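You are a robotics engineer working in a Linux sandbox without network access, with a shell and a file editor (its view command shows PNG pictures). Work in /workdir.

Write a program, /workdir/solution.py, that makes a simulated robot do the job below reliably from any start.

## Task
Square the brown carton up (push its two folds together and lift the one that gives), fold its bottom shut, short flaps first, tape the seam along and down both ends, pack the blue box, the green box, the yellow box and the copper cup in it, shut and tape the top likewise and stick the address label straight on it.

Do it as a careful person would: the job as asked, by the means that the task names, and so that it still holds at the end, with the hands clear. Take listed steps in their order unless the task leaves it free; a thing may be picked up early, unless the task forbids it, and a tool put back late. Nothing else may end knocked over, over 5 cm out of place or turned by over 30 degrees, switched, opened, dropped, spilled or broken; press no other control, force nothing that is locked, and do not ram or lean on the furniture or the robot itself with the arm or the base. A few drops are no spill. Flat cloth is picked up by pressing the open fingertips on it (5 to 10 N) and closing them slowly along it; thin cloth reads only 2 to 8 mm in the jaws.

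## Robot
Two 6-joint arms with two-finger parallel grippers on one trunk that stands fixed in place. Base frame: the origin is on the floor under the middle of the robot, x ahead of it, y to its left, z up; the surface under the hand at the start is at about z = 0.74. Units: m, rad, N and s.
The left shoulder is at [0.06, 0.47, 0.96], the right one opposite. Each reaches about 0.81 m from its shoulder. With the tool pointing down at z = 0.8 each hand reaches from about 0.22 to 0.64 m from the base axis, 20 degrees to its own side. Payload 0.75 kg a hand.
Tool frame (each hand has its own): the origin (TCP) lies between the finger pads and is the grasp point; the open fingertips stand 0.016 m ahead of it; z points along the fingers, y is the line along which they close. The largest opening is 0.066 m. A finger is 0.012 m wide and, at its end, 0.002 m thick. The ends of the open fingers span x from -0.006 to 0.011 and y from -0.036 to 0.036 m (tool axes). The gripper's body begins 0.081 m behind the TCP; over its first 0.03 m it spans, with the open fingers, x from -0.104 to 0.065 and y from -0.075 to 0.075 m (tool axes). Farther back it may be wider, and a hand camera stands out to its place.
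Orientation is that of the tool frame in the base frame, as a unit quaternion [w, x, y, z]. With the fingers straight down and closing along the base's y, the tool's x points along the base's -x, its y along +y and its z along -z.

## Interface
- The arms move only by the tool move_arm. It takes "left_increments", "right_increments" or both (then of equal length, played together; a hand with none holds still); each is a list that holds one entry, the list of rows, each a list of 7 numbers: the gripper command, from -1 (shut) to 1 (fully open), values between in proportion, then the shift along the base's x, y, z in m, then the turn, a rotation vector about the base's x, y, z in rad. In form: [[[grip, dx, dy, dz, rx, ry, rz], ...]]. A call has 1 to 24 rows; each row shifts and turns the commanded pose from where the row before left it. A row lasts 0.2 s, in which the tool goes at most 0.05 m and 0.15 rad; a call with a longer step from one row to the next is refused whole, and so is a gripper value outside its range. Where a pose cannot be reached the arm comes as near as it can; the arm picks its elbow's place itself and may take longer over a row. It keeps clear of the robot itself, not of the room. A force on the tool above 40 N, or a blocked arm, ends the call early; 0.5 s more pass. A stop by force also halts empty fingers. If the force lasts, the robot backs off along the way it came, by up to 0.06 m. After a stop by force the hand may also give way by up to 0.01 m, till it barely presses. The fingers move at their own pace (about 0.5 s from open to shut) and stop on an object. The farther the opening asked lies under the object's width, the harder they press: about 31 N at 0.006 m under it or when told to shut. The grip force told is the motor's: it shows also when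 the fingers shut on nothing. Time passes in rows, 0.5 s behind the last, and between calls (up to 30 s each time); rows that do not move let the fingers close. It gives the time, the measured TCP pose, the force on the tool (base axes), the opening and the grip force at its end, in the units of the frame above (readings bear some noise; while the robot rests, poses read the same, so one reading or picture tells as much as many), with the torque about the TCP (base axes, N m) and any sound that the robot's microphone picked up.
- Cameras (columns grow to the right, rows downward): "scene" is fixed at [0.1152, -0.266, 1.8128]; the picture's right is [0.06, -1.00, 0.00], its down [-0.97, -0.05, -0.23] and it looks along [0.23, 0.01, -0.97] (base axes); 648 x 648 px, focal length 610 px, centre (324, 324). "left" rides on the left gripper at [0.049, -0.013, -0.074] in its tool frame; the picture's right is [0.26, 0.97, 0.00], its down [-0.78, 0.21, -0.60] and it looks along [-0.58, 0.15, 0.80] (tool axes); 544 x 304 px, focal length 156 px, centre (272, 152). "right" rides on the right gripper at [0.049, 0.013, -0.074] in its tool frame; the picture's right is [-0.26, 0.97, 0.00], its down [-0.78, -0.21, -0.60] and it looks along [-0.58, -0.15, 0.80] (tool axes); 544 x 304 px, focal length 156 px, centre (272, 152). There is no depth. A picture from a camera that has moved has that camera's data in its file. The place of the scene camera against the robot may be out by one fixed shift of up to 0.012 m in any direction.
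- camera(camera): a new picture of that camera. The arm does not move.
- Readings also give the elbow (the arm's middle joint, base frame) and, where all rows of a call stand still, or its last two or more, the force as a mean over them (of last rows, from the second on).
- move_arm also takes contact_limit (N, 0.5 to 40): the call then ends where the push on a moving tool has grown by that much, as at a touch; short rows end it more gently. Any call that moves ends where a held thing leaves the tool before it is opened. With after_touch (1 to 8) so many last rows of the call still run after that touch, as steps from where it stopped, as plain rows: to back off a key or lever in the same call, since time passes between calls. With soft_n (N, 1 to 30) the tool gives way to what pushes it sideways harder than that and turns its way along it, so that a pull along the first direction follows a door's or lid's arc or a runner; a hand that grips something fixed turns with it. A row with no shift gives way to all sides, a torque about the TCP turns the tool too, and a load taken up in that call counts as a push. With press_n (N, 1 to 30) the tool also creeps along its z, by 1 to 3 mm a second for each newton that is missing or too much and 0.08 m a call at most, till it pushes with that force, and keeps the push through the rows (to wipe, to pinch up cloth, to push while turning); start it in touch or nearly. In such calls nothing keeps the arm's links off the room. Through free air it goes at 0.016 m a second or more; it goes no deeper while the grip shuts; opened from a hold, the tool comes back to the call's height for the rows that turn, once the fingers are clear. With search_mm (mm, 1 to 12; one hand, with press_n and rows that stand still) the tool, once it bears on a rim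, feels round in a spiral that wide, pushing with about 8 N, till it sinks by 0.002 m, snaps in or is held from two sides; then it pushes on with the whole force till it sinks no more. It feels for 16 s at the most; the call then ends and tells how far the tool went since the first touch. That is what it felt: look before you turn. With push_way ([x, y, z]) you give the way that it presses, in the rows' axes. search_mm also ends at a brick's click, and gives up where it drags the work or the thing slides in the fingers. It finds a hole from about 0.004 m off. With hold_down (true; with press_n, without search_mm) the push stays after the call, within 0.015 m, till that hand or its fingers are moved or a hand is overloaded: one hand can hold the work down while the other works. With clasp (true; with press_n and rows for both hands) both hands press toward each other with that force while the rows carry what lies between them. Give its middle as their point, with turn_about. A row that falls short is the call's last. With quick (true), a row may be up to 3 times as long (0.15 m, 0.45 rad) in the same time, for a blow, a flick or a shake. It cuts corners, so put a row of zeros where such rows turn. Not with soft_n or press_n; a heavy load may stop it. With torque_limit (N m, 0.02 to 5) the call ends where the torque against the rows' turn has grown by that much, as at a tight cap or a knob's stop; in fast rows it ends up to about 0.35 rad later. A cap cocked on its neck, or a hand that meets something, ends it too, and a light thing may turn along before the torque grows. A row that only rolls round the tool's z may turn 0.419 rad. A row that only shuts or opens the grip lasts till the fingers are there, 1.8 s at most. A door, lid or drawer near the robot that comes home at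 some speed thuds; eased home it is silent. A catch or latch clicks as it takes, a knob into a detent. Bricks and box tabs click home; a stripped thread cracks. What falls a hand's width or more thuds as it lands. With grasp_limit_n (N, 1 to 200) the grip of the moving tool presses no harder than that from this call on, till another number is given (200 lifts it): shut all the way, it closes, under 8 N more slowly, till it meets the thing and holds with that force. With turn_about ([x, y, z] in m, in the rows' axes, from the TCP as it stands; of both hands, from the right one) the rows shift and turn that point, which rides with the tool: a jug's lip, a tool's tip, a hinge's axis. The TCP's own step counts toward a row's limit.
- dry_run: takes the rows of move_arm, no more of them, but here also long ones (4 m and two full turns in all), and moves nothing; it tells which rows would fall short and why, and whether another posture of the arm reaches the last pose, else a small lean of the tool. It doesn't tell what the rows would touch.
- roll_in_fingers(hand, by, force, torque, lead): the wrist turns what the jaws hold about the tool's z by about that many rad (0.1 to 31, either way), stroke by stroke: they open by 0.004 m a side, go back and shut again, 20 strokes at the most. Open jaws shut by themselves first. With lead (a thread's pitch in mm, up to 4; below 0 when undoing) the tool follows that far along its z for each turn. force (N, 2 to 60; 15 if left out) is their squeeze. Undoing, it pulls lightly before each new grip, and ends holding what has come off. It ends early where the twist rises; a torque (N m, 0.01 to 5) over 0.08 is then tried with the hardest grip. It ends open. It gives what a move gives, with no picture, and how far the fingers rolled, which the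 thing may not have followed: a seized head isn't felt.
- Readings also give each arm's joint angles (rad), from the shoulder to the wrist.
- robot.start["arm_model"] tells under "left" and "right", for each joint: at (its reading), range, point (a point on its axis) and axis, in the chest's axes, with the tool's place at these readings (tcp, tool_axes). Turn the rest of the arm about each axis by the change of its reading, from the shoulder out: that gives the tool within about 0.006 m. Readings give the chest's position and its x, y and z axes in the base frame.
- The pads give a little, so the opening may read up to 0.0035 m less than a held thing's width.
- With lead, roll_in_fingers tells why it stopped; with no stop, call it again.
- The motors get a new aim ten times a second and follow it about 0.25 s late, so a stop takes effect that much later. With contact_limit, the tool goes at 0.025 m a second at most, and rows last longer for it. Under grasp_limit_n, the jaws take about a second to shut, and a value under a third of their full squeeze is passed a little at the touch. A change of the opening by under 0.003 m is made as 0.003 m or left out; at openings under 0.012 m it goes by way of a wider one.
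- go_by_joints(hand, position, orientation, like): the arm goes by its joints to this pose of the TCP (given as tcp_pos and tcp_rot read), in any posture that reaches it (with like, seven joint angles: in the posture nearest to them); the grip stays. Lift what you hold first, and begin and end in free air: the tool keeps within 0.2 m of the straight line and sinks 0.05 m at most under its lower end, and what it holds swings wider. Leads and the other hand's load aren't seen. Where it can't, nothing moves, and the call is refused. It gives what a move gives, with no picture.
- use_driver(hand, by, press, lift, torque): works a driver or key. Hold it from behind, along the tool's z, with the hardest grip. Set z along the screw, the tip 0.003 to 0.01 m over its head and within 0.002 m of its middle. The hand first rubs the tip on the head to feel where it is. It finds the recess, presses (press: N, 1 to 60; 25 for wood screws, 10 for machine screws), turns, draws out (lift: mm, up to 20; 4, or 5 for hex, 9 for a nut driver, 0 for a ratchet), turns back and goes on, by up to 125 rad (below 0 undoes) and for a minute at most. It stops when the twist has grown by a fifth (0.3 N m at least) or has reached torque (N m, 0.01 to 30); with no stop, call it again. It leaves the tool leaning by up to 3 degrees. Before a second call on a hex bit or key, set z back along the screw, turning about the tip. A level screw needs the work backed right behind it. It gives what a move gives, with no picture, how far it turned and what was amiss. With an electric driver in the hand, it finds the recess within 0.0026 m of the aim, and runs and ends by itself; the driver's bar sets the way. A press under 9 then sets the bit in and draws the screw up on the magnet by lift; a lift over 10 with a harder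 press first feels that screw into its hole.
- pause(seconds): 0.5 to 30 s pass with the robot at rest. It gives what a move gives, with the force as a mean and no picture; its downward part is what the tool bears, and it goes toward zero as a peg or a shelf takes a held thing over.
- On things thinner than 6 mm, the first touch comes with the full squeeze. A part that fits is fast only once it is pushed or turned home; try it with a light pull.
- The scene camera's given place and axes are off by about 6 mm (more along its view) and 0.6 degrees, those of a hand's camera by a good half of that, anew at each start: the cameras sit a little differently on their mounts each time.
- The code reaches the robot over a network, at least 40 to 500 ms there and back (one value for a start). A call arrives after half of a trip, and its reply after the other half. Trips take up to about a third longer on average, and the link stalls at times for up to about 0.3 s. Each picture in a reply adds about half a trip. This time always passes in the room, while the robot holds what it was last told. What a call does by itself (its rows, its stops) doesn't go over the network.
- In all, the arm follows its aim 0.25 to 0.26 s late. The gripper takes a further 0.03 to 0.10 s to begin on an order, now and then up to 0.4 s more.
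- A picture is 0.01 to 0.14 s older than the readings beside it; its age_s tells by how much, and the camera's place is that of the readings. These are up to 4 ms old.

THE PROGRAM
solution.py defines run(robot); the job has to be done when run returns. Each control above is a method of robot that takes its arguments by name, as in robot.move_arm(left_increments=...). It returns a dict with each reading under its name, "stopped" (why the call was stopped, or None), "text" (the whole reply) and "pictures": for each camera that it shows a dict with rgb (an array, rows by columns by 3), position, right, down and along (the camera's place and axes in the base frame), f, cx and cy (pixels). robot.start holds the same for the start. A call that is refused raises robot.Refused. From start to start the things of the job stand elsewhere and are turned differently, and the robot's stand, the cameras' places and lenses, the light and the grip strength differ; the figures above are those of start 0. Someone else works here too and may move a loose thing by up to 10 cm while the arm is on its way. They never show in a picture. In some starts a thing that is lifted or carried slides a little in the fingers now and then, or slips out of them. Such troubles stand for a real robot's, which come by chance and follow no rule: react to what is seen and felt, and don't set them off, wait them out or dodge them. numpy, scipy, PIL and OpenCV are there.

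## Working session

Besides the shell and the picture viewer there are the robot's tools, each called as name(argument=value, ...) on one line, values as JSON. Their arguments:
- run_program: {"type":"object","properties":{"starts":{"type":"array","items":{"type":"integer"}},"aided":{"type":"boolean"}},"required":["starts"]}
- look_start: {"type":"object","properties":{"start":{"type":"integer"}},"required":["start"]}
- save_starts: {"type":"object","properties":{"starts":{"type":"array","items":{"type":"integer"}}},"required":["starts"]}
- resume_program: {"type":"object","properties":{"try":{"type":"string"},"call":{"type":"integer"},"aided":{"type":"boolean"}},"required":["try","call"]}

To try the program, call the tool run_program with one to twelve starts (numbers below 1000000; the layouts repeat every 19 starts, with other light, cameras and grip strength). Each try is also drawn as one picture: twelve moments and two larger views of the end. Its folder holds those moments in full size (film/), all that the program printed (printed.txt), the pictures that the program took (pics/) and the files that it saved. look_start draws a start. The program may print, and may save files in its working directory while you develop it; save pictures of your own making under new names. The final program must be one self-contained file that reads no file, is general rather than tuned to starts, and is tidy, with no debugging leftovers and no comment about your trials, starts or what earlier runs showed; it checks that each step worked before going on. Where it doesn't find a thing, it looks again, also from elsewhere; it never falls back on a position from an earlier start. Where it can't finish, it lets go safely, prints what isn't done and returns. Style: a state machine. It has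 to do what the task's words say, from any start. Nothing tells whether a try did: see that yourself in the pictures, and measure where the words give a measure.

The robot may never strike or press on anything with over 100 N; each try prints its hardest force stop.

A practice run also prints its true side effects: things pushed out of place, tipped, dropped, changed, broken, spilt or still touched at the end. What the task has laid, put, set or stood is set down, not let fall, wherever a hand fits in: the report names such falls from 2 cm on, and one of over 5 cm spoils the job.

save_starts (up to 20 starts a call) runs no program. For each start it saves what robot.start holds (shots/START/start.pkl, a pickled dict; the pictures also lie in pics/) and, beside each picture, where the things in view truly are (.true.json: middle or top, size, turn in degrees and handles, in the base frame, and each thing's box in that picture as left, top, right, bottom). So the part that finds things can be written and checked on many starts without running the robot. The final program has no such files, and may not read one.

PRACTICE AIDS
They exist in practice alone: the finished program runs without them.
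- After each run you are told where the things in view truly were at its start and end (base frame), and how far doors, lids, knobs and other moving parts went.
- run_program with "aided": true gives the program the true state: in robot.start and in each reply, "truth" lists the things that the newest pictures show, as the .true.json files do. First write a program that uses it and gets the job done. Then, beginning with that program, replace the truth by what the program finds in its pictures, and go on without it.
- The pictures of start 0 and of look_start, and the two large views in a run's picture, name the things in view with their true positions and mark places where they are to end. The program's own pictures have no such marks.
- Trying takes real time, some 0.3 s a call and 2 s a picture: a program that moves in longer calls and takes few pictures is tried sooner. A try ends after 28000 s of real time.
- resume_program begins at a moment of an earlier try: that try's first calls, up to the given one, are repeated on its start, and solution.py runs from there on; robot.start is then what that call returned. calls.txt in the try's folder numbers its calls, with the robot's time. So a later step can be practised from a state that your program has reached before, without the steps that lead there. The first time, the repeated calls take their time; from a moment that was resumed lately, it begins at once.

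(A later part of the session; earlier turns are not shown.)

resume_program(try="134_start63", call=572, aided=true)

```text
start 63: the program ran to its end; ended at 1011 s after 47 calls; force stops 0; side effects: none; picture: runs/135_start63/film.png
truly, at the start (base frame, m): brown carton middle [0.404, -0.076, 0.742], turned -85.0 degrees; blue box middle [0.508, 0.161, 0.756], turned -2.0 degrees; brown carton inside top [0.359, -0.08, 0.818], turned -85.0 degrees; green box middle [0.279, 0.096, 0.754], turned -139.0 degrees; yellow box middle [0.394, 0.172, 0.752], turned 152.0 degrees; copper cup middle [0.222, 0.193, 0.761], turned -90.0 degrees; address label middle [0.4, 0.306, 0.815], turned -93.0 degrees; brown carton left bottom flap middle [0.316, -0.048, 0.748], turned to 0.0 degrees (shut 90.0, open 0.0); brown carton front bottom flap middle [0.315, -0.084, 0.742], turned to 0.0 degrees (shut 90.0, open 0.0); brown carton left wall middle [0.401, -0.041, 0.748], turned to 2.0 degrees (shut 90.0, open 0.0); brown carton back bottom flap middle [0.328, -0.233, 0.751], turned to 0.0 degrees (shut 90.0, open 0.0); brown carton back wall middle [0.416, -0.225, 0.751], turned to 178.0 degrees (shut 90.0, open 0.0); brown carton left top flap middle [0.486, -0.034, 0.748], turned to 0.0 degrees (shut 90.0, open 0.0); brown carton front top flap middle [0.492, -0.069, 0.742], turned to 0.0 degrees (shut 90.0, open 0.0); label feeder middle [0.426, 0.305, 0.777], turned -93.0 degrees; brown carton back top flap middle [0.505, -0.218, 0.751], turned to 0.0 degrees (shut 90.0, open 0.0)
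truly, at the end (base frame, m): brown carton middle [0.287, -0.22, 0.866], turned -64.0 degrees; blue box middle [0.508, 0.161, 0.756], turned -2.0 degrees; brown carton inside top [0.356, -0.186, 0.911], turned -64.0 degrees; green box middle [0.556, 0.274, 0.754], turned 180.0 degrees; yellow box middle [0.291, 0.277, 0.752], turned 0.0 degrees; copper cup middle [0.222, 0.193, 0.761], turned -90.0 degrees; address label middle [0.4, 0.306, 0.815], turned -93.0 degrees; brown carton right wall middle [0.406, -0.29, 0.866], turned to 87.4 degrees (shut 90.0, open 0.0); brown carton left wall middle [0.309, -0.088, 0.866], turned to 87.4 degrees (shut 90.0, open 0.0); brown carton left top flap middle [0.309, -0.089, 0.781], turned to 1.4 degrees (shut 90.0, open 0.0); brown carton right top flap middle [0.406, -0.291, 0.781], turned to -1.2 degrees (shut 90.0, open 0.0); brown carton right bottom flap middle [0.391, -0.255, 0.913], turned to 89.8 degrees (shut 90.0, open 0.0); brown carton left bottom flap middle [0.324, -0.123, 0.913], turned to 89.8 degrees (shut 90.0, open 0.0); red tape gun middle [0.379, -0.437, 0.769], turned -9.0 degrees; brown carton back wall middle [0.428, -0.158, 0.866], turned to 92.6 degrees (shut 90.0, open 0.0); brown carton back bottom flap middle [0.394, -0.175, 0.917], turned to 90.1 degrees (shut 90.0, open 0.0)
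truly, parts that move: brown carton left bottom flap turns from 90 (shut) to 0 (open) degrees: 0 at the start, 0 to 151.7 on the way, 89.8 at the end; brown carton front bottom flap turns from 90 (shut) to 0 (open) degrees: 0 at the start, -1 to 90.3 on the way, 90.1 at the end; brown carton left wall turns from 90 (shut) to 0 (open) degrees: 2 at the start, 2 to 135 on the way, 87.4 at the end; brown carton back bottom flap turns from 90 (shut) to 0 (open) degrees: 0 at the start, -6.5 to 90.3 on the way, 90.1 at the end; brown carton back wall turns from 90 (shut) to 0 (open) degrees: 178 at the start, 45 to 178 on the way, 92.6 at the end; brown carton left top flap turns from 90 (shut) to 0 (open) degrees: 0 at the start, -0.1 to 1.4 on the way, 1.4 at the end; brown carton front top flap turns from 90 (shut) to 0 (open) degrees: 0 at the start, -0.8 to 7.1 on the way, 1 at the end; brown carton back top flap turns from 90 (shut) to 0 (open) degrees: 0 at the start, -1 to 18.6 on the way, 7.2 at the end
```

```bash
cd /workdir; cat runs/135_start63/log.txt | cut -c1-150
```

```text
goal 390,-170 -65 n 14 l z86,-17,-48 r z-84,48,-25
0 591 l e-1/1 ld-5/8 F9/8 r1 r e-0/5 ld1/12 F8/7 r1 gap 258 d 48 y-41/-39 t90
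1 593 l e-1/1 ld-5/8 F8/7 r0 r e-1/1 ld1/17 F7/8 r0 gap 240 d 47 y-41/-39 t90
2 595 l e9/10 ld-7/17 F5/5 r1 r e13/5 ld2/14 F6/4 r2 gap 235 d 44 y-41/-37 t91
3 597 l e9/7 ld-8/33 F4/10 r1 r e12/2 ld2/14 F12/5 r1 gap 234 d 46 y-41/-39 t92
4 599 l e6/1 ld-6/39 F3/9 r0 r e14/1 ld1/17 F13/5 r1 gap 234 d 82 y-42/-40 t90
5 601 l e4/4 ld-5/35 F5/3 r1 r e15/1 ld1/16 F22/7 r1 gap 233 d 92 y-46/-43 t90
6 603 l e3/4 ld-4/36 F7/4 r0 r e15/1 ld0/16 F19/3 r1 gap 231 d 92 y-56/-48 t90
7 605 l e2/8 ld-2/28 F13/3 r1 r e17/2 ld-1/13 F22/4 r1 gap 232 d 91 y-62/-55 t90
8 607 l e6/6 ld-1/18 F28/7 r0 r e13/2 ld-1/13 F22/5 r1 gap 233 d 95 y-70/-63 t90
9 609 l e5/11 ld2/12 F13/9 r1 r e16/5 ld-0/5 F14/10 r0 gap 235 d 98 y-69/-62 t90
10 611 l e8/5 ld8/7 F3/7 r1 r e14/14 ld4/8 F13/22 r2 gap 235 d 99 y-68/-63 t92
11 613 l e12/7 ld8/7 F7/3 r1 r e9/5 ld5/6 F3/7 r2 gap 234 d 99 y-64/-64 t90
12 614 l e11/1 ld8/7 F15/10 r0 r e10/0 ld4/6 F0/11 r0 gap 235 d 110 y-64/-64 t90
13 615 l e11/2 ld8/7 F13/10 r1 r e10/1 ld5/6 F2/10 r0 gap 235 d 111 y-64/-64 t90
14 616 l e11/15 ld8/7 F-7/6 r2 r e3/1 ld5/6 F-4/11 r1 gap 265 d 113 y-64/-65 t90
15 618 l e3/4 ld-4/26 F4/5 r0 r e3/1 ld5/6 F-5/10 r1 gap 302 d 112 y-64/-65 t90
```

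```bash
cd /workdir && wc -l src/*.py && cat src/60_turning.py
```

```text
    13 src/00_head.py
   126 src/10_geometry.py
   230 src/20_arm.py
   168 src/30_body.py
   248 src/40_things.py
   210 src/45_seeing.py
   249 src/50_bench.py
   224 src/55_items.py
   161 src/58_squaring.py
   208 src/60_turning.py
    87 src/62_flaps.py
   312 src/65_taping.py
    80 src/70_packing.py
   112 src/80_label.py
   207 src/90_job.py
  2635 total
# ---------------------------------------------------------------- moving and turning the carton

CLASP_OPENING, CLASP_SQUEEZE = 0.04, 0.011
PINCH_OPENING = 0.05


def carton_path(carton, goal, held, hop, late=0.0):
    """Poses of the carton, led by its point held, to the goal. If it is to rest on another face there, the edge
    between the two faces is drawn to its last place while that point rises over it; then it rolls over this edge.
    The share late of the drawing is left for the roll."""
    start = carton.T
    down, new_down = -start[2, :3], -goal[2, :3]
    rolls = abs(down @ new_down) < 0.5
    edge, axis, peak = held, X, 0.0
    if rolls:
        points = corners(carton.shape())
        edge, axis = sum(d * (points @ d).max() for d in (down, new_down)), goal[:3, :3] @ np.cross(new_down, down)
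        peak = math.atan2((edge - held) @ new_down, (edge - held) @ down)
    first, last, yaw = apply(start, edge), apply(goal, edge), wrap(bearing(start[:3, 0]) - bearing(goal[:3, 0]))

    def rolled(angle):
        return swung(goal, last, axis * (angle - math.pi / 2)) if rolls else goal

    path = [start]
    for part in np.linspace(0, 1, 2 + int(max(peak / 0.18, abs(yaw) / 0.25, np.linalg.norm(last - first) / 0.04))):
        to_go = 1 - part ** (2 if rolls else 1)
        path.append(moved(swung(rolled(peak * part), last, Z * yaw * to_go), flat(first - last) * (late + (1 - late) * to_go) + Z * hop))
    if rolls:
        path += [moved(rolled(peak + (math.pi / 2 - peak) * part), flat(first - last) * late * (1 - part) + Z * (hop + (0.003 - hop) * part))
                 for part in (0.25, 0.5, 0.75, 1)]
    return np.array(path + [goal])


def clear_path(carton, path, solids):
    """Least distance between the carton, all along the path, and the solids."""
    return solids.gap([box for T in path[1:] for box in placed(T, carton.shape())])


def flap_grips(arm, carton, flap):
    """Tool poses in the carton's frame that pinch the edge of the long flap with this frame, and their costs."""
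    own, grips, costs = Solids(carton.shape()), [], []
    for slant, place, flip in itertools.product(rad(np.arange(-60, 61, 15)), (-0.07, -0.035, 0, 0.035, 0.07), (1, -1)):
        grips.append(flap @ pose((place, 0, FLAP - 0.01), axes(-Z * math.cos(slant) + X * math.sin(slant), y=flip * Y)))
        costs.append(0.15 * abs(slant) + 3 * abs(place))
    free = arm.hand_gap(np.array(grips), own, PINCH_OPENING) > 0.008
    return np.array(grips)[free], np.array(costs)[free]


def plan_pinch(arm, carton, goal, solids, sides=(1, -1)):
    """How one hand takes a long flap and leads the carton to the goal, and the carton's path; None if it cannot.
    To be stood up, it is taken by its upper flap, which bends outwards under the load."""
    lying, end, plans = carton.way in (ON_FRONT, ON_BACK), carton.upper_end, []
    for side in [int(np.sign(carton.T[2, 1]))] if lying else sides:
        path = carton_path(carton, goal, LONG_HINGE * vec(0, side, end), 0.01 if lying else 0.002)
        if clear_path(carton, path, solids) > 0.004:
            flap = carton.flap(True, end, side) @ pose(R=turn(X * end * rad(-12) * lying))
            grips, costs = flap_grips(arm, carton, flap)
            away = pose(flap[:3, 2] * 0.04)
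            choice = arm.choose(np.concatenate([[path[0] @ away], path, [goal @ away]])[None] @ grips[:, None], costs, solids, PINCH_OPENING)
            plans += [(choice, path)] if choice else []
    return max(plans, key=lambda plan: plan[0].score, default=None)


def pinch_and_lead(bench, arm, choice, goal):
    body = bench.body
    body.reach(arm, choice, PINCH_OPENING, bench.solids())
    bench.confirm(bench.carton)
    body.go({arm: choice.poses[1]}, pace=0.012, fix=2, within=0.0015)
    body.grip(arm, 0)
    if arm.width < 0.0008:
        raise Setback("the flap is not between the fingers")
    for T in choice.poses[2:-1]:
        body.go({arm: T}, pace=0.015, fix=1, within=0.002)
    bench.carton.T = goal
    body.grip(arm, PINCH_OPENING)
    body.go({arm: choice.poses[-1]}, fix=1, within=0.005)


def true_up(bench):
    """Shear the standing tube back to square by one of its long walls; the other stays put on the table."""
    carton, solids = bench.carton, bench.solids(bench.carton)
    skew = X * INNER_WIDTH * math.cos(carton.angle)
    for arm, side in itertools.product(bench.body.arms[::-1], (-1, 1)):
        plan = plan_pinch(arm, carton, carton.T @ pose(-side * skew), solids, [side])
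        if plan:
            pinch_and_lead(bench, arm, plan[0], carton.T @ pose(skew * (side < 0)))
            carton.angle = SQUARE
            return
    raise Setback("the carton stands askew")


def plan_clasp(arm, carton, path, held, solids):
    """How the fingertips of one hand press on an end wall, at the height of the point held, all along the carton's path."""
    own, paths, costs = Solids(carton.shape()), [], []
    wall = carton.wall(False, np.sign(carton.T[1, 0] * arm.shoulder[1]))
    out = wall[:3, 1]
    for slant, round_, flip in itertools.product(rad([10, 20, 30, 40]), rad(np.arange(0, 360, 15)), (1, -1)):
        across = turn(out * round_) @ Z
        R = axes(-out * math.cos(slant) + across * math.sin(slant), y=flip * np.cross(out, across))
        grip = pose(apply(wall, Y * CARD / 2) + held - R @ vec(0.011 if R[:, 0] @ out < 0 else -0.006, 0, 0.016), R)
        if arm.hand_gap(grip, own, CLASP_OPENING) > 0.006:
            apart = moved(grip, out * 0.025)
            paths.append(np.concatenate([[path[0] @ apart], path @ grip, [path[-1] @ apart]]))
            costs.append(0.6 * slant)
    return arm.choose(paths, np.array(costs), solids, CLASP_OPENING)


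def clasp_and_lead(bench, plan, goal):
    body = bench.body

    def axis(i):
        return unit(plan[body.left].poses[i, :3, 3] - plan[body.right].poses[i, :3, 3])

    def hands(i, gap):
        return {arm: moved(choice.poses[i], -arm.sign * gap * axis(i)) for arm, choice in plan.items()}

    for arm, choice in plan.items():
        body.reach(arm, choice, CLASP_OPENING, bench.solids())
    bench.confirm(bench.carton)
    body.go(hands(1, 0.012), fix=1)
    body.go(hands(1, 0.003), pace=0.005, fix=1, within=0.0015)
    for i in range(1, len(plan[body.left].poses) - 1):
        body.go(hands(i, -CLASP_SQUEEZE), pace=0.008, fix=1, within=0.002, loose=axis(i))
    bench.carton.T = goal
    body.go(hands(-2, 0.008), pace=0.005)
    body.go(hands(-1, 0.005), pace=0.01, fix=1, within=0.004)


def swept(carton, path, plan):
    """The boxes that the carton and the arms take up on their way."""
    return ([box for T in path for box in placed(T, carton.shape())]
            + [box for arm, choice in plan.items() for q in choice.joints for box in arm.boxes(q)])


def lay_on_side(bench):
    """Roll the carton, between both hands, from its legs onto a long wall, with its open end towards the robot."""
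    body, carton, solids = bench.body, bench.carton, bench.solids(bench.carton, *bench.items)
    now, goals, best = bearing(carton.T[:3, 0]), [], (0, None)
    for x, y, yaw in itertools.product(np.arange(0.33, 0.5, 0.02), np.arange(-0.26, -0.11, 0.03), rad([-45, -55, -65, -75, -88])):
        both = [resting(x, y, now + wrap(yaw - now, math.pi), way) for way in (ON_FRONT, ON_BACK)]
        goals.append(max(both, key=lambda T: T[0, 2]))
    goals.sort(key=lambda T: np.linalg.norm(T[:2, 3] - carton.T[:2, 3]) + 0.1 * abs(wrap(bearing(T[:3, 0]) - now)))
    for late, goal in itertools.product((0, 0.3, 0.55), goals):
        if best[0] > (0.3 if late else 0.6):
            break
        held = goal[2, :3] * 0.035
        path, lying = carton_path(carton, goal, held, 0.006, late), carton.as_if(goal)
        room = clear_path(carton, path, solids)
        if room < 0.004 or corners(lying.boxes())[:, 0].min() < bench.near_edge - 0.03:
            continue
        plan = {body.left: plan_clasp(body.left, carton, path, held, solids)}
        if least_score(plan.values()) > best[0]:
            plan[body.right] = plan_clasp(body.right, carton, path, held, solids)
        score = min(least_score(plan.values()), room / 0.02)
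        if score > best[0] and any(plan_pinch(body.right, lying, T, solids) for T in standing_near(lying, UPRIGHT)):
            best = (score, (path, plan))
    if best[1] is None:
        raise Setback("there is no room to turn the carton over")
    path, plan = best[1]
    if not clear_one(bench, swept(carton, path, plan)):
        clasp_and_lead(bench, plan, path[-1])


def standing_near(carton, way):
    """Poses near by in which the lying carton could be stood up."""
    x, y = carton.T[:2, 3]
    return [resting(x + dx, y + dy, bearing(carton.T[:3, 0]) + spin, way)
            for dx, dy, spin in itertools.product((-0.03, 0, -0.06, 0.03, 0.06), (0, -0.04, 0.04), rad([0, 20, -20])) if x + dx > 0.33]


def best_places(bench, way, yaws, worth):
    """Poses in which the carton could rest that way with its seam at the yaws (degrees), and their worth.
    The best come first: those that are near and amid other good ones."""
    carton, solids = bench.carton, bench.solids(bench.carton, *bench.items)
    now = bearing(carton.T[:3, 0])
    spans = np.arange(max(0.32, bench.near_edge + 0.08), 0.5, 0.02), np.arange(-0.3, -0.05, 0.02), rad(yaws)
    poses = [resting(x, y, now + wrap(yaw - now, math.pi), way) for x, y, yaw in itertools.product(*spans)]
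    scores = np.array([max(worth(carton.as_if(T), solids), 0) if solids.gap(placed(T, carton.shape())) > 0.012 else 0 for T in poses])
    around = uniform_filter(scores.reshape([len(span) for span in spans]), 3, mode=("constant", "constant", "nearest")).ravel()
    rank = np.minimum(scores, around) - np.array([np.linalg.norm(T[:2, 3] - carton.T[:2, 3]) for T in poses]) / 2
    return [(scores[i], poses[i]) for i in np.argsort(-rank) if scores[i] > 0]


def bring(bench, way, yaws, worth):
    """True if the carton rests that way where worth(carton, solids) is good enough; if not, take a step towards that."""
    body, carton, solids = bench.body, bench.carton, bench.solids(bench.carton, *bench.items)
    present = worth(carton, solids) if carton.way == way else -np.inf
    if present > 0.45:
        return True
    if {carton.way, way} == {BOTTOM_UP, UPRIGHT}:
        lay_on_side(bench)
        return False
    anywhere = [(0, T) for T in standing_near(carton, way) if carton.way != way]
    for score, goal in best_places(bench, way, yaws, worth) + anywhere:
        if present > max(score - 0.2, 0):
            return True
        if carton.shut:
            if slide(bench, body.right, carton, goal):
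                return False
            continue
        for arm in (body.right, body.left):
            plan = plan_pinch(arm, carton, goal, solids)
            if plan and plan[0].score > 0.3:
                choice, path = plan
                if not clear_one(bench, swept(carton, path, {arm: choice})):
                    pinch_and_lead(bench, arm, choice, goal)
                return False
    raise Setback("the carton cannot be brought to a place to work at")
```

```bash
cd /workdir && cat src/90_job.py && cat src/30_body.py
```

```text
# ---------------------------------------------------------------- the job

STEPS = ["square the carton", "fold and tape the bottom", "pack the carton", "fold and tape the top", "stick the label on"]
MOST_VISITS, MOST_SETBACKS = 24, 25


class Job:
    """The state machine. Each state looks, does what is still missing and names the next state."""

    def __init__(self, robot):
        self.body = Body(robot)
        self.bench = Bench(self.body)
        self.trued = self.steps_done = 0

    def run(self):
        state, visits, setbacks = "survey", Counter(), 0
        while state != "done":
            visits[state, self.steps_done] += 1
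            if visits[state, self.steps_done] > MOST_VISITS or setbacks > MOST_SETBACKS:
                return self.give_up()
            try:
                state = getattr(self, state)()
            except Setback as setback:
                print(f"{state}: {setback}")
                setbacks += 1
                state = self.recover(state)
        print("The carton is packed, taped and labelled.")

    def survey(self):
        self.bench.survey()
        return "square"

    def square(self):
        bench, carton = self.bench, self.bench.carton
        bench.refresh()
        if deg(carton.angle) > 85:
            self.steps_done = 1
            return "fold_short"
        plan = squaring_place(bench, bench.solids(carton, *bench.items))
        if plan is None:
            raise Setback("there is no room to square the carton")
        room = squaring_room(bench, plan)
        if store_one(bench, items_in(bench, room + [WORK_AREA]), room + [WORK_AREA]):
            return "square"
        if any(draw_nearer(bench, item) for item in bench.items if not within_reach(bench, item)):
            return "square"
        if items_in(bench, room):
            plan = squaring_place(bench, bench.solids(carton))
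        if plan is None:
            clear_one(bench, room)
        elif plan.place is carton.T:
            raise_walls(bench, plan)
        elif not slide(bench, self.body.right, carton, plan.place):
            raise Setback("the carton cannot be drawn to its place")
        return "square"

    def labelling_worth(self, carton, solids):
        shut = carton.as_if()
        shut.set_flaps(shut.short, SQUARE)
        shut.set_flaps(shut.long, SQUARE)
        return 0.3 + least_score(plan_label(self.body.left, self.bench.feeder, shut, solids))

    def sealing_worth(self, carton, solids):
        score = least_score(plan_long_flaps(self.body, carton, solids).values())
        if score > 0:
            score = min(score, least_score(plan_taping(self.body, carton, solids).values()))
        if score > 0 and carton.rigid:
            score = min(score, max(self.labelling_worth(carton, solids), 0.3))
        return score

    def folding_worth(self, carton, solids):
        score = least_score(plan_short_flaps(self.body, carton, solids).values())
        return score if score < 0.5 else min(score, 0.5 + max(self.sealing_worth(carton, solids), 0) / 2)

    def fold_short(self):
        bench, carton = self.bench, self.bench.carton
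        bench.refresh()
        if not bring(bench, UPRIGHT if carton.rigid else BOTTOM_UP, (-90, -80, -70, -54, -48, -42), self.folding_worth):
            return "fold_short"
        if not carton.rigid and abs(deg(carton.angle) - 90.5) > 4 + self.trued:
            self.trued += 1
            true_up(bench)
            return "fold_short"
        fold_short_flaps(bench, plan_short_flaps(self.body, carton, bench.solids(carton, *bench.items)))
        return "fold_long"

    def fold_long(self):
        bench, carton = self.bench, self.bench.carton
        bench.refresh()
        if not bring(bench, UPRIGHT if carton.rigid else BOTTOM_UP, range(-54, -29, 4), self.sealing_worth):
            return "fold_long"
        fold_long_flaps(bench, plan_long_flaps(self.body, carton, bench.solids(carton, *bench.items)))
        return "fetch_gun"

    def check_flaps(self):
        """Long flaps that have hardly been bent were jammed by the short ones."""
        bench = self.bench
        bench.park()
        if not bench.fit_flaps():
            bench.refresh()
        return "fold_long" if bench.carton.least_bend > rad(22) else "fold_short"

    def fetch_gun(self):
        take_gun(self.bench)
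        return "tape"

    def tape(self):
        set_swing(self.bench)
        strip = Strip(self.bench)
        strip.up_the_wall()
        strip.along_the_top()
        strip.down_the_wall()
        strip.cut()
        return "return_gun"

    def return_gun(self):
        self.bench.park(self.body.left)
        lay_gun(self.bench)
        return "check_tape"

    def check_tape(self):
        bench, carton = self.bench, self.bench.carton
        bench.park()
        bench.fit_flaps()
        if not seam_is_taped(bench.refresh(), carton) or min(tab_length(bench, arm) for arm in self.body.arms) < 0.03:
            return "fold_long"
        self.steps_done += 1
        if carton.rigid:
            return "label"
        carton.rigid = True
        return "pack"

    def packing_worth(self, carton, solids):
        if carton.T[1, 3] > PACKING_LEFTMOST:
            return -np.inf
        return least_score(plan_packing(self.body.right, item, carton, solids) for item in make_items())

    def pack(self):
        bench = self.bench
        view = bench.refresh()
        if bench.carton.way == UPRIGHT and is_packed(bench, view, bench.items[0]):
            bench.items.pop(0)
        if not bench.items:
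            self.steps_done = 3
            return "fold_short"
        if bring(bench, UPRIGHT, range(-30, 11, 8), self.packing_worth):
            pack(bench, bench.items[0])
        return "pack"

    def label(self):
        bench, carton = self.bench, self.bench.carton
        bench.refresh()
        if not bring(bench, UPRIGHT, range(-60, -29, 10), self.labelling_worth):
            return "label"
        taking, laying = plan_label(self.body.left, bench.feeder, carton, bench.solids(carton))
        take_label(bench, taking)
        lay_label(bench, laying)
        return "press_label"

    def press_label(self):
        bench = self.bench
        view = bench.refresh()
        bench.label.T = label_place(bench.carton)
        if not bench.refine(bench.label, view):
            return "label"
        press_label(bench)
        return "finish"

    def finish(self):
        bench, gun = self.bench, self.bench.gun
        bench.refresh()
        if np.linalg.norm((gun.T - gun.home)[:3, 3]) < 0.035 and abs(wrap(bearing(gun.T[:3, 0]) - bearing(gun.home[:3, 0]))) < rad(22):
            return "done"
        take_gun(bench)
        lay_gun(bench)
        return "finish"

    def recover(self, state):
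        """Free the hands after a setback, and name the state to go on with."""
        body, bench = self.body, self.bench
        with_gun = bench.gun.T is None and bench.gun.home is not None and holds_gun(body.right)
        if with_gun and state == "tape":
            with contextlib.suppress(Setback):
                body.back_off(body.right)
        if bench.gun.T is None and not with_gun:
            bench.gun.T = bench.gun.home
        for arm in body.arms:
            with contextlib.suppress(Setback):
                let_go(bench, arm, keep=with_gun and arm is body.right)
        if with_gun and state != "finish":
            return "return_gun"
        if with_gun:
            with contextlib.suppress(Setback):
                lay_gun(bench)
        return {"fold_long": "check_flaps", "fetch_gun": "check_flaps", "tape": "check_flaps",
                "return_gun": "check_tape", "label": "press_label"}.get(state, state)

    def give_up(self):
        with contextlib.suppress(Setback):
            if self.recover("return_gun") == "return_gun":
                self.return_gun()
            self.bench.park()
        print("Not done:", "; ".join(STEPS[self.steps_done:]))


def run(robot):
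    Job(robot).run()
# ---------------------------------------------------------------- motion

# An arm that pushes harder than this is not corrected any further that way.
HARD_PUSH = 24


class Setback(Exception):
    """A step did not go as planned; the state machine looks again and retries."""


class Body:
    """Moves the two arms and corrects for their sag by the readings."""

    def __init__(self, robot):
        self.robot = robot
        self.left, self.right = Arm("left"), Arm("right")
        self.arms = (self.left, self.right)
        self.heard = []
        self.note(robot.start)
        self.rebase(*self.arms)

    def note(self, reply):
        for arm in self.arms:
            if arm.side + "_tcp_pos" not in reply:
                continue
            w, x, y, z = reply[arm.side + "_tcp_rot"]
            arm.read_pose = pose(reply[arm.side + "_tcp_pos"], Rotation.from_quat([x, y, z, w]).as_matrix())
            arm.read_joints = np.delete(np.array(reply[arm.side + "_joint angles"], float), 2)
            arm.width = reply[arm.side + "_grip_width"]
            arm.force = np.array(reply[arm.side + "_wrist_force"])
            arm.moment = np.array(reply[arm.side + "_moment"])
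        for line in reply.get("text", "").splitlines():
            if line.startswith("heard"):
                self.heard += re.findall(r"\w+", line)[1:]

    def call(self, control, **arguments):
        try:
            reply = getattr(self.robot, control)(**arguments)
        except self.robot.Refused as refusal:
            raise Setback(f"the robot refused: {refusal}") from refusal
        self.note(reply)
        return reply

    def other(self, arm):
        return self.right if arm is self.left else self.left

    @staticmethod
    def rebase(*arms):
        """Take the measured pose as the one that was asked for."""
        for arm in arms:
            arm.told, arm.aim, arm.lead = arm.read_pose, arm.pose, np.zeros(6)

    @staticmethod
    def row(arm, shift=np.zeros(3), spin=np.zeros(3)):
        return [float(value) for value in (2 * arm.opening / FULL_OPENING - 1, *shift, *spin)]

    def play(self, tracks, **options):
        """Lead the arms through equally many poses each. False if the robot ended it early."""
        rows = {}
        for arm, poses in tracks.items():
            told = arm.as_read(poses)
            told[:, :3, 3] += arm.lead[:3]
            told[:, :3, :3] = turn(arm.lead[3:]) @ told[:, :3, :3]
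            before = np.concatenate([[arm.told], told[:-1]])
            rows[arm] = np.hstack([told[:, :3, 3] - before[:, :3, 3],
                                   turn_of(told[:, :3, :3] @ np.swapaxes(before[:, :3, :3], 1, 2))])
            arm.told, arm.aim = told[-1], poses[-1]
        parts = np.ceil(np.max([np.maximum(np.linalg.norm(r[:, :3], axis=1) / 0.048, np.linalg.norm(r[:, 3:], axis=1) / 0.145)
                                for r in rows.values()], 0) + 1e-9).astype(int)
        rows = {arm: np.repeat(r / parts[:, None], parts, 0) for arm, r in rows.items()}
        for first in range(0, parts.sum(), 24):
            reply = self.call("move_arm", **options, **{
                arm.side + "_increments": [[self.row(arm, r[:3], r[3:]) for r in all_rows[first:first + 24]]]
                for arm, all_rows in rows.items()})
            if reply["stopped"] or "out of reach" in reply["text"]:
                self.rebase(*tracks)
                return False
        return True

    def move(self, goals, pace=0.02, spin=0.1, fix=0, within=0.001, loose=None, **options):
        """Move arms together through their waypoints, then correct them up to fix times, but not along loose."""
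        paths = {arm: [arm.aim] + (list(goal) if isinstance(goal, list) else [goal]) for arm, goal in goals.items()}
        legs = range(len(next(iter(paths.values()))) - 1)
        counts = [max(steps(path[i], path[i + 1], pace, spin) for path in paths.values()) for i in legs]
        tracks = {arm: np.concatenate([between(path[i], path[i + 1], counts[i]) for i in legs])
                  for arm, path in paths.items()}
        if not self.play(tracks, **options):
            return False
        for _ in range(fix):
            off = []
            for arm in goals:
                shift, angle = arm.aim[:3, 3] - arm.pose[:3, 3], turn_of(arm.aim[:3, :3] @ arm.pose[:3, :3].T)
                if loose is not None:
                    shift -= loose * (shift @ loose)
                if np.linalg.norm(arm.force) > HARD_PUSH:
                    shift -= unit(arm.force) * min(shift @ unit(arm.force), 0)
                if np.linalg.norm(shift) > within or np.linalg.norm(angle) > 0.02:
                    arm.lead = arm.lead + np.r_[shift, angle * (np.linalg.norm(angle) > 0.012)]
                    arm.lead[:3] *= min(1, 0.045 / np.linalg.norm(arm.lead[:3]).clip(1e-9))
                    off.append(arm)
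            if off and not self.play({arm: arm.aim[None] for arm in off}):
                return False
        return True

    def go(self, goals, **options):
        """A move that has to run to its end."""
        if not self.move(goals, **options):
            raise Setback("a move was stopped")

    def shift(self, shifts, **options):
        return self.move({arm: moved(arm.aim, shift) for arm, shift in shifts.items()}, **options)

    def grip(self, arm, opening, **options):
        arm.opening = opening
        self.play({arm: np.tile(arm.aim, (3, 1, 1))}, **options)

    def press(self, arm, way, force, goals=(), wait=4, pace=0.003, **options):
        """Push along way with a steady force, for wait rows at rest and then on, across way, through the goals."""
        goals = [moved(goal, way * ((arm.aim - goal)[:3, 3] @ way)) for goal in goals]
        poses = np.concatenate([np.tile(arm.aim, (wait, 1, 1)), densify([arm.aim, *goals], pace, 0.04)[1:]])
        done = self.play({arm: poses}, press_n=force, push_way=[float(value) for value in way], **options)
        self.rebase(arm)
        return done

    def back_off(self, arm):
        """Draw the hand up and out of whatever it has met."""
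        self.rebase(arm)
        self.shift({arm: Z * 0.02 - arm.aim[:3, 2] * 0.005}, pace=0.01)
        self.shift({arm: Z * 0.06 - flat(arm.aim[:3, 2]) * 0.02}, fix=1, within=0.005)

    def reach(self, arm, choice, opening, solids):
        """Go through free air to the first pose of a chosen path."""
        self.grip(arm, opening)
        self.travel(arm, choice.joints[0], solids)
        self.go({arm: choice.poses[0]}, fix=1, within=0.003)

    def travel(self, arm, goal, solids, gently=False):
        """Go through free air to the joint angles goal. Gently, the wrist has to stay bent the same way."""
        route = arm.route(goal, solids + self.other(arm).boxes())
        if route is None:
            raise Setback(f"no free way for the {arm.side} arm")
        for a, b in zip([arm.joints] + route, route):
            if not gently:
                tool = arm.forward(np.linspace(a, b, 9))[:, :3, 3]
                bow = np.linalg.norm(tool - np.linspace(tool[0], tool[-1], 9), axis=1).max()
                went = [self.go_by_joints(arm, q) for q in np.linspace(a, b, 2 + int(math.sqrt(bow / 0.02)))[1:]]
                if went[-1]:
                    continue
                a = arm.joints
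            if a[4] * b[4] < 0:
                raise Setback(f"the {arm.side} arm cannot bend its wrist over")
            self.go({arm: list(arm.forward(np.linspace(a, b, 2 + int(np.abs(b - a).max() / 0.07))[1:]))}, pace=0.03)

    def go_by_joints(self, arm, q):
        """False if the robot refuses."""
        read = q - arm.offsets
        T = arm.reading(read)
        try:
            reply = self.call("go_by_joints", hand=arm.side, position=T[:3, 3].tolist(),
                              orientation=np.roll(Rotation.from_matrix(T[:3, :3]).as_quat(), 1).tolist(),
                              like=np.insert(read, 2, 0).tolist())
        except Setback:
            return False
        arm.told, arm.aim, arm.lead = T, arm.forward(q), np.zeros(6)
        if reply["stopped"]:
            self.rebase(arm)
            raise Setback(f"the {arm.side} arm was stopped on its way")
        return True
```

```bash
cd /workdir; grep -n "def clasp_trace" -A42 dev/h.py; cat solution.py; sed -n 1,40p src/40_things.py | grep -n "=" | head -20
```

```text
218:def clasp_trace(j,pics=()):
219-    """per move, for each hand: tip in the true carton's frame (along, across, up), error and force along the axis (+ = squeezed)"""
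220-    b=j.body; w=j.bench; cl=J.clasp_and_lead
221-    def traced(bench,plan,goal):
222-        k=[0]
223-        log('goal',mm(goal[:2,3]),'%.0f'%deg(bearing(goal[:3,0])),'n',len(plan[b.left].poses),*[f'{a.side[0]} z%s'%ff(100*(bench.carton.T[:3,:3].T@plan[a].poses[1][:3,2])) for a in b.arms])
224-        def fn():
225-            T=b.robot.truth; ax=unit(b.left.tip-b.right.tip); c=T['brown carton']; o=[]
226-            for a in b.arms:
227-                e=a.pose[:3,3]-a.aim[:3,3]; s=-a.sign; ea=e@ax*s; fa=a.force@ax*s
228-                o.append(f"{a.side[0]} e{ea*1e3:.0f}/{1e3*np.linalg.norm(e-ax*(e@ax)):.0f} ld{1e3*a.lead[:3]@ax*s:.0f}/{1e3*np.linalg.norm(a.lead[:3]-ax*(a.lead[:3]@ax)):.0f} F{fa:.0f}/{np.linalg.norm(a.force-ax*(a.force@ax)):.0f} r{deg(np.linalg.norm(turn_of(a.pose[:3,:3]@a.aim[:3,:3].T))):.0f}")
229-            mid=(b.left.tip+b.right.tip)/2
230-            log(k[0],b.robot.n,*o,'gap %.0f'%(1e3*np.linalg.norm(b.left.tip-b.right.tip)),'d %.0f'%(1e3*np.linalg.norm(mid-vec(*c['centre']))),'y%.0f/%.0f t%s'%(c['yaw'],wrap(deg(bearing(ax))+90,180)-90,c['tilt']))
231-            if k[0] in pics: shot(b,f'k{k[0]}')
232-            k[0]+=1
233-        cf=Bench.confirm
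234-        def confirm(s,t): cf(s,t); trace(b,fn)
235-        Bench.confirm=confirm
236-        try: cl(bench,plan,goal)
237-        except Setback as e: log('SETBACK',e)
238-        shot(b,'after'); raise SystemExit
239-    J.clasp_and_lead=traced
240-def until_exit(j,s):
241-    try:
242-        for _ in range(6): s=getattr(j,s)()
243-    except SystemExit: pass
import sys; sys.path.insert(0,'/workdir/dev')
from h import *
def run(robot):
    j,s=jload(robot,*pick(robot,('134_start63',572),('134_start65',649)))
    clasp_trace(j); until_exit(j,s)
5:Tint = namedtuple("Tint", "low high mix")
6:BROWN = Tint((18, 0.22, 0.12), (42, 1, 2), (1, 0, -1))
7:ORANGE = Tint((20, 0.55, 0.15), (42, 1, 2), (1, 0, -1))
8:COPPER = Tint((2, 0.2, 0.2), (27, 1, 2), (1.5, -1, -0.5))
9:RED = Tint((-20, 0.45, 0.2), (12, 1, 2), (1, -1, 0))
10:YELLOW = Tint((41, 0.35, 0.25), (62, 1, 2), (0.5, 0.5, -1))
11:SHADED_YELLOW = YELLOW._replace(low=(34, 0.38, 0.25))
12:GREEN = Tint((85, 0.18, 0.15), (165, 1, 2), (-1, 2, -1))
13:BLUE = Tint((190, 0.3, 0.15), (235, 1, 2), (-1, 0, 1))
14:WHITE = Tint((-60, 0, 0.68), (300, 0.16, 2), (0.3, 0.3, 0.3))
15:DARK = Tint((-60, 0, 0), (300, 0.33, 0.5), (-0.3, -0.3, -0.3))
18:Part = namedtuple("Part", "hull M tint")
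19:CUBE = ConvexHull(list(itertools.product((1, -1), repeat=3)))
20:DRUM, BOWL = (ConvexHull([heading(angle) * (1 if z > 0 else foot) + Z * z for angle in rad(np.arange(0, 360, 15)) for z in (1, -1)])
24:def part(T, half, tint=None, hull=CUBE):
32:ROBOT_PLATE = (pose((-0.12, 0, 0.797)), (0.297, 0.6, 0.036))
33:ROBOT_POST = (pose((-0.29, 0, 1.2)), (0.09, 0.08, 0.5))
34:ARM_FEET = [(pose((0.06, y, 0.85)), (0.103, 0.08, 0.05)) for y in (0.47, -0.47)]
40:    yaws, least_match = range(0, 180, 10), 0.12
```

```bash
cd /workdir && ls | head -30; ls runs 2>/dev/null | tail -5; cat src/20_arm.py | sed -n 1,140p
```

```text
dev
pics
runs
shots
solution.py
src
start0
tools
view
134_start65
134_start66
134_start68
134_start73
135_start63
# ---------------------------------------------------------------- arms

SIDES = ("left", "right")
FINGERTIP = vec(0.003, 0, 0.016)
FULL_OPENING = 0.066
JOINT_LOW = vec(-3.054, -1.815, 0.035, -3.054, -1.8326, -3.054)
JOINT_HIGH = vec(3.054, 1.2217, 3.1067, 3.054, 2.199, 3.054)
ELBOW, FOREARM, HAND_LENGTH = vec(0.0596, 0, 0.3), 0.3, 0.2
UPPER_ARM, ELBOW_SET = math.hypot(ELBOW[0], ELBOW[2]), math.atan2(ELBOW[0], ELBOW[2])

# The hand as balls (x, y, z, radius) in the tool frame; a finger's y counts from its pad.
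FINGER_BALLS = np.array([
    (0, .002, .013, .003), (.007, .002, .013, .003), (-.002, .005, 0, .005), (.009, .005, 0, .005),
    (-.008, .011, -.02, .008), (.012, .011, -.02, .008), (-.014, .017, -.045, .011), (.017, .017, -.045, .011),
    (-.009, .017, -.065, .011), (.009, .017, -.065, .011)])
BODY_BALLS = np.array(
    [(x, y, -.086, .013) for x in (-.009, .009) for y in (-.064, -.042, -.02, 0, .02, .042, .064)]
    + [(.025, y, -.097, .006) for y in (-.07, -.035, .035, .07)]
    + [(-.1, y, -.111, .014) for y in (-.01, .01)] + [(-.079, y, -.122, .015) for y in (-.01, .01)]
    + [(-.012, 0, -.115, .026), (-.05, 0, -.124, .014), (0, 0, -.15, .033), (0, 0, -.19, .035)])
FINGER_COUNT = 2 * len(FINGER_BALLS)
NO_LOAD = np.zeros((0, 4))
CHANCE = np.random.default_rng(1)
Choice = namedtuple("Choice", "score index poses joints")


def best_of(choices):
    return max(filter(None, choices), key=lambda choice: choice.score, default=None)


def least_score(choices):
    return min(choice.score if choice else -np.inf for choice in choices)


def about(axis, angles):
    """Rotations about the y (1) or z (2) axis."""
    R = np.zeros(np.shape(angles) + (3, 3))
    i, j = (axis + 1) % 3, (axis + 2) % 3
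    R[..., axis, axis] = 1
    R[..., i, i] = R[..., j, j] = np.cos(angles)
    R[..., j, i] = np.sin(angles)
    R[..., i, j] = -np.sin(angles)
    return R


class Arm:
    """Kinematics, shape and command state of one arm. Poses are true ones, unless they are called read or told."""

    def __init__(self, side):
        self.side = side
        self.sign = 1 if side == "right" else -1
        self.base = self.read_base = pose((0.06, -0.47 * self.sign, 0.96))
        self.offsets = np.zeros(6)
        self.home = None
        self.opening = FULL_OPENING
        self.load, self.held = NO_LOAD, None
        self.read_joints = self.read_pose = self.told = self.aim = None
        self.lead = np.zeros(6)
        self.width = self.force = self.moment = None

    @property
    def shoulder(self):
        return self.base[:3, 3]

    def chain(self, q):
        """Tool pose and elbow for joint angles (..., 6)."""
        q = np.asarray(q)
        upper = self.base[:3, :3] @ about(2, self.sign * q[..., 0]) @ about(1, q[..., 1])
        fore = upper @ about(1, q[..., 2])
        elbow = self.shoulder + upper @ ELBOW
        T = np.zeros(q.shape[:-1] + (4, 4))
        T[..., :3, :3] = fore @ about(2, self.sign * q[..., 3]) @ about(1, q[..., 4]) @ about(2, self.sign * q[..., 5])
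        T[..., :3, 3] = elbow + FOREARM * fore[..., 2] + HAND_LENGTH * T[..., :3, 2]
        T[..., 3, 3] = 1
        return T, elbow

    def forward(self, q):
        return self.chain(q)[0]

    def reading(self, read_joints):
        """The tool pose as the robot reckons it."""
        return self.read_base @ np.linalg.inv(self.base) @ self.forward(read_joints)

    def inverse(self, T, flipped):
        """Joint angles for poses (..., 4, 4) with the wrist bent one way or the other, and the reach to spare."""
        T = np.linalg.inv(self.base) @ T
        wrist = T[..., :3, 3] - HAND_LENGTH * T[..., :3, 2]
        reach = np.linalg.norm(wrist, axis=-1)
        bend = np.arccos(np.clip((reach ** 2 - UPPER_ARM ** 2 - FOREARM ** 2) / (2 * UPPER_ARM * FOREARM), -1, 1))
        swing = np.arctan2(wrist[..., 1], wrist[..., 0])
        pitch = (np.arctan2(np.hypot(wrist[..., 0], wrist[..., 1]), wrist[..., 2]) - ELBOW_SET
                 - np.arctan2(FOREARM * np.sin(bend), UPPER_ARM + FOREARM * np.cos(bend)))
        M = np.swapaxes(about(2, swing) @ about(1, pitch + bend + ELBOW_SET), -1, -2) @ T[..., :3, :3]
        s = -1 if flipped else 1
        q = np.stack([self.sign * swing, pitch, bend + ELBOW_SET,
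                      self.sign * np.arctan2(s * M[..., 1, 2], s * M[..., 0, 2]),
                      s * np.arccos(np.clip(M[..., 2, 2], -1, 1)),
                      self.sign * np.arctan2(s * M[..., 2, 1], -s * M[..., 2, 0])], -1)
        return q, UPPER_ARM + FOREARM - reach

    def follow(self, poses, flipped):
        """Joint paths for pose paths (..., n, 4, 4), and how much room (rad) each keeps to the arm's limits."""
        q, spare = self.inverse(poses, flipped)
        q = np.unwrap(q, axis=-2)
        read = q - self.offsets
        room = np.minimum(np.minimum(read - JOINT_LOW, JOINT_HIGH - read).min(-1), np.abs(read[..., 4]) - 0.15)
        return q, np.minimum(room, np.minimum(spare - 0.012, 0.45 - spare) * 10).min(-1)

    @property
    def joints(self):
        return self.read_joints + self.offsets

    @property
    def parked(self):
        return np.abs(self.read_joints - self.home).max() < 0.2

    @property
    def flipped(self):
        return self.read_joints[4] < 0

    def true_pose(self, read_joints, read_pose):
        return self.forward(read_joints + self.offsets) @ np.linalg.inv(self.reading(read_joints)) @ read_pose

    @property
    def pose(self):
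        return self.true_pose(self.read_joints, self.read_pose)

    @property
    def tip(self):
        return apply(self.pose, FINGERTIP)

    def as_read(self, poses):
        """The poses to tell the robot so that the tool truly gets to these."""
        q, _ = self.inverse(poses, self.flipped)
        return self.reading(q - self.offsets) @ np.linalg.inv(self.forward(q)) @ poses

    def hand_balls(self, opening=None):
        half = (self.opening if opening is None else opening) / 2
        finger = FINGER_BALLS + vec(0, half, 0, 0)
        camera = [(.052, .013 * self.sign, -.082, .013), (.032, .008 * self.sign, -.085, .006)]
```

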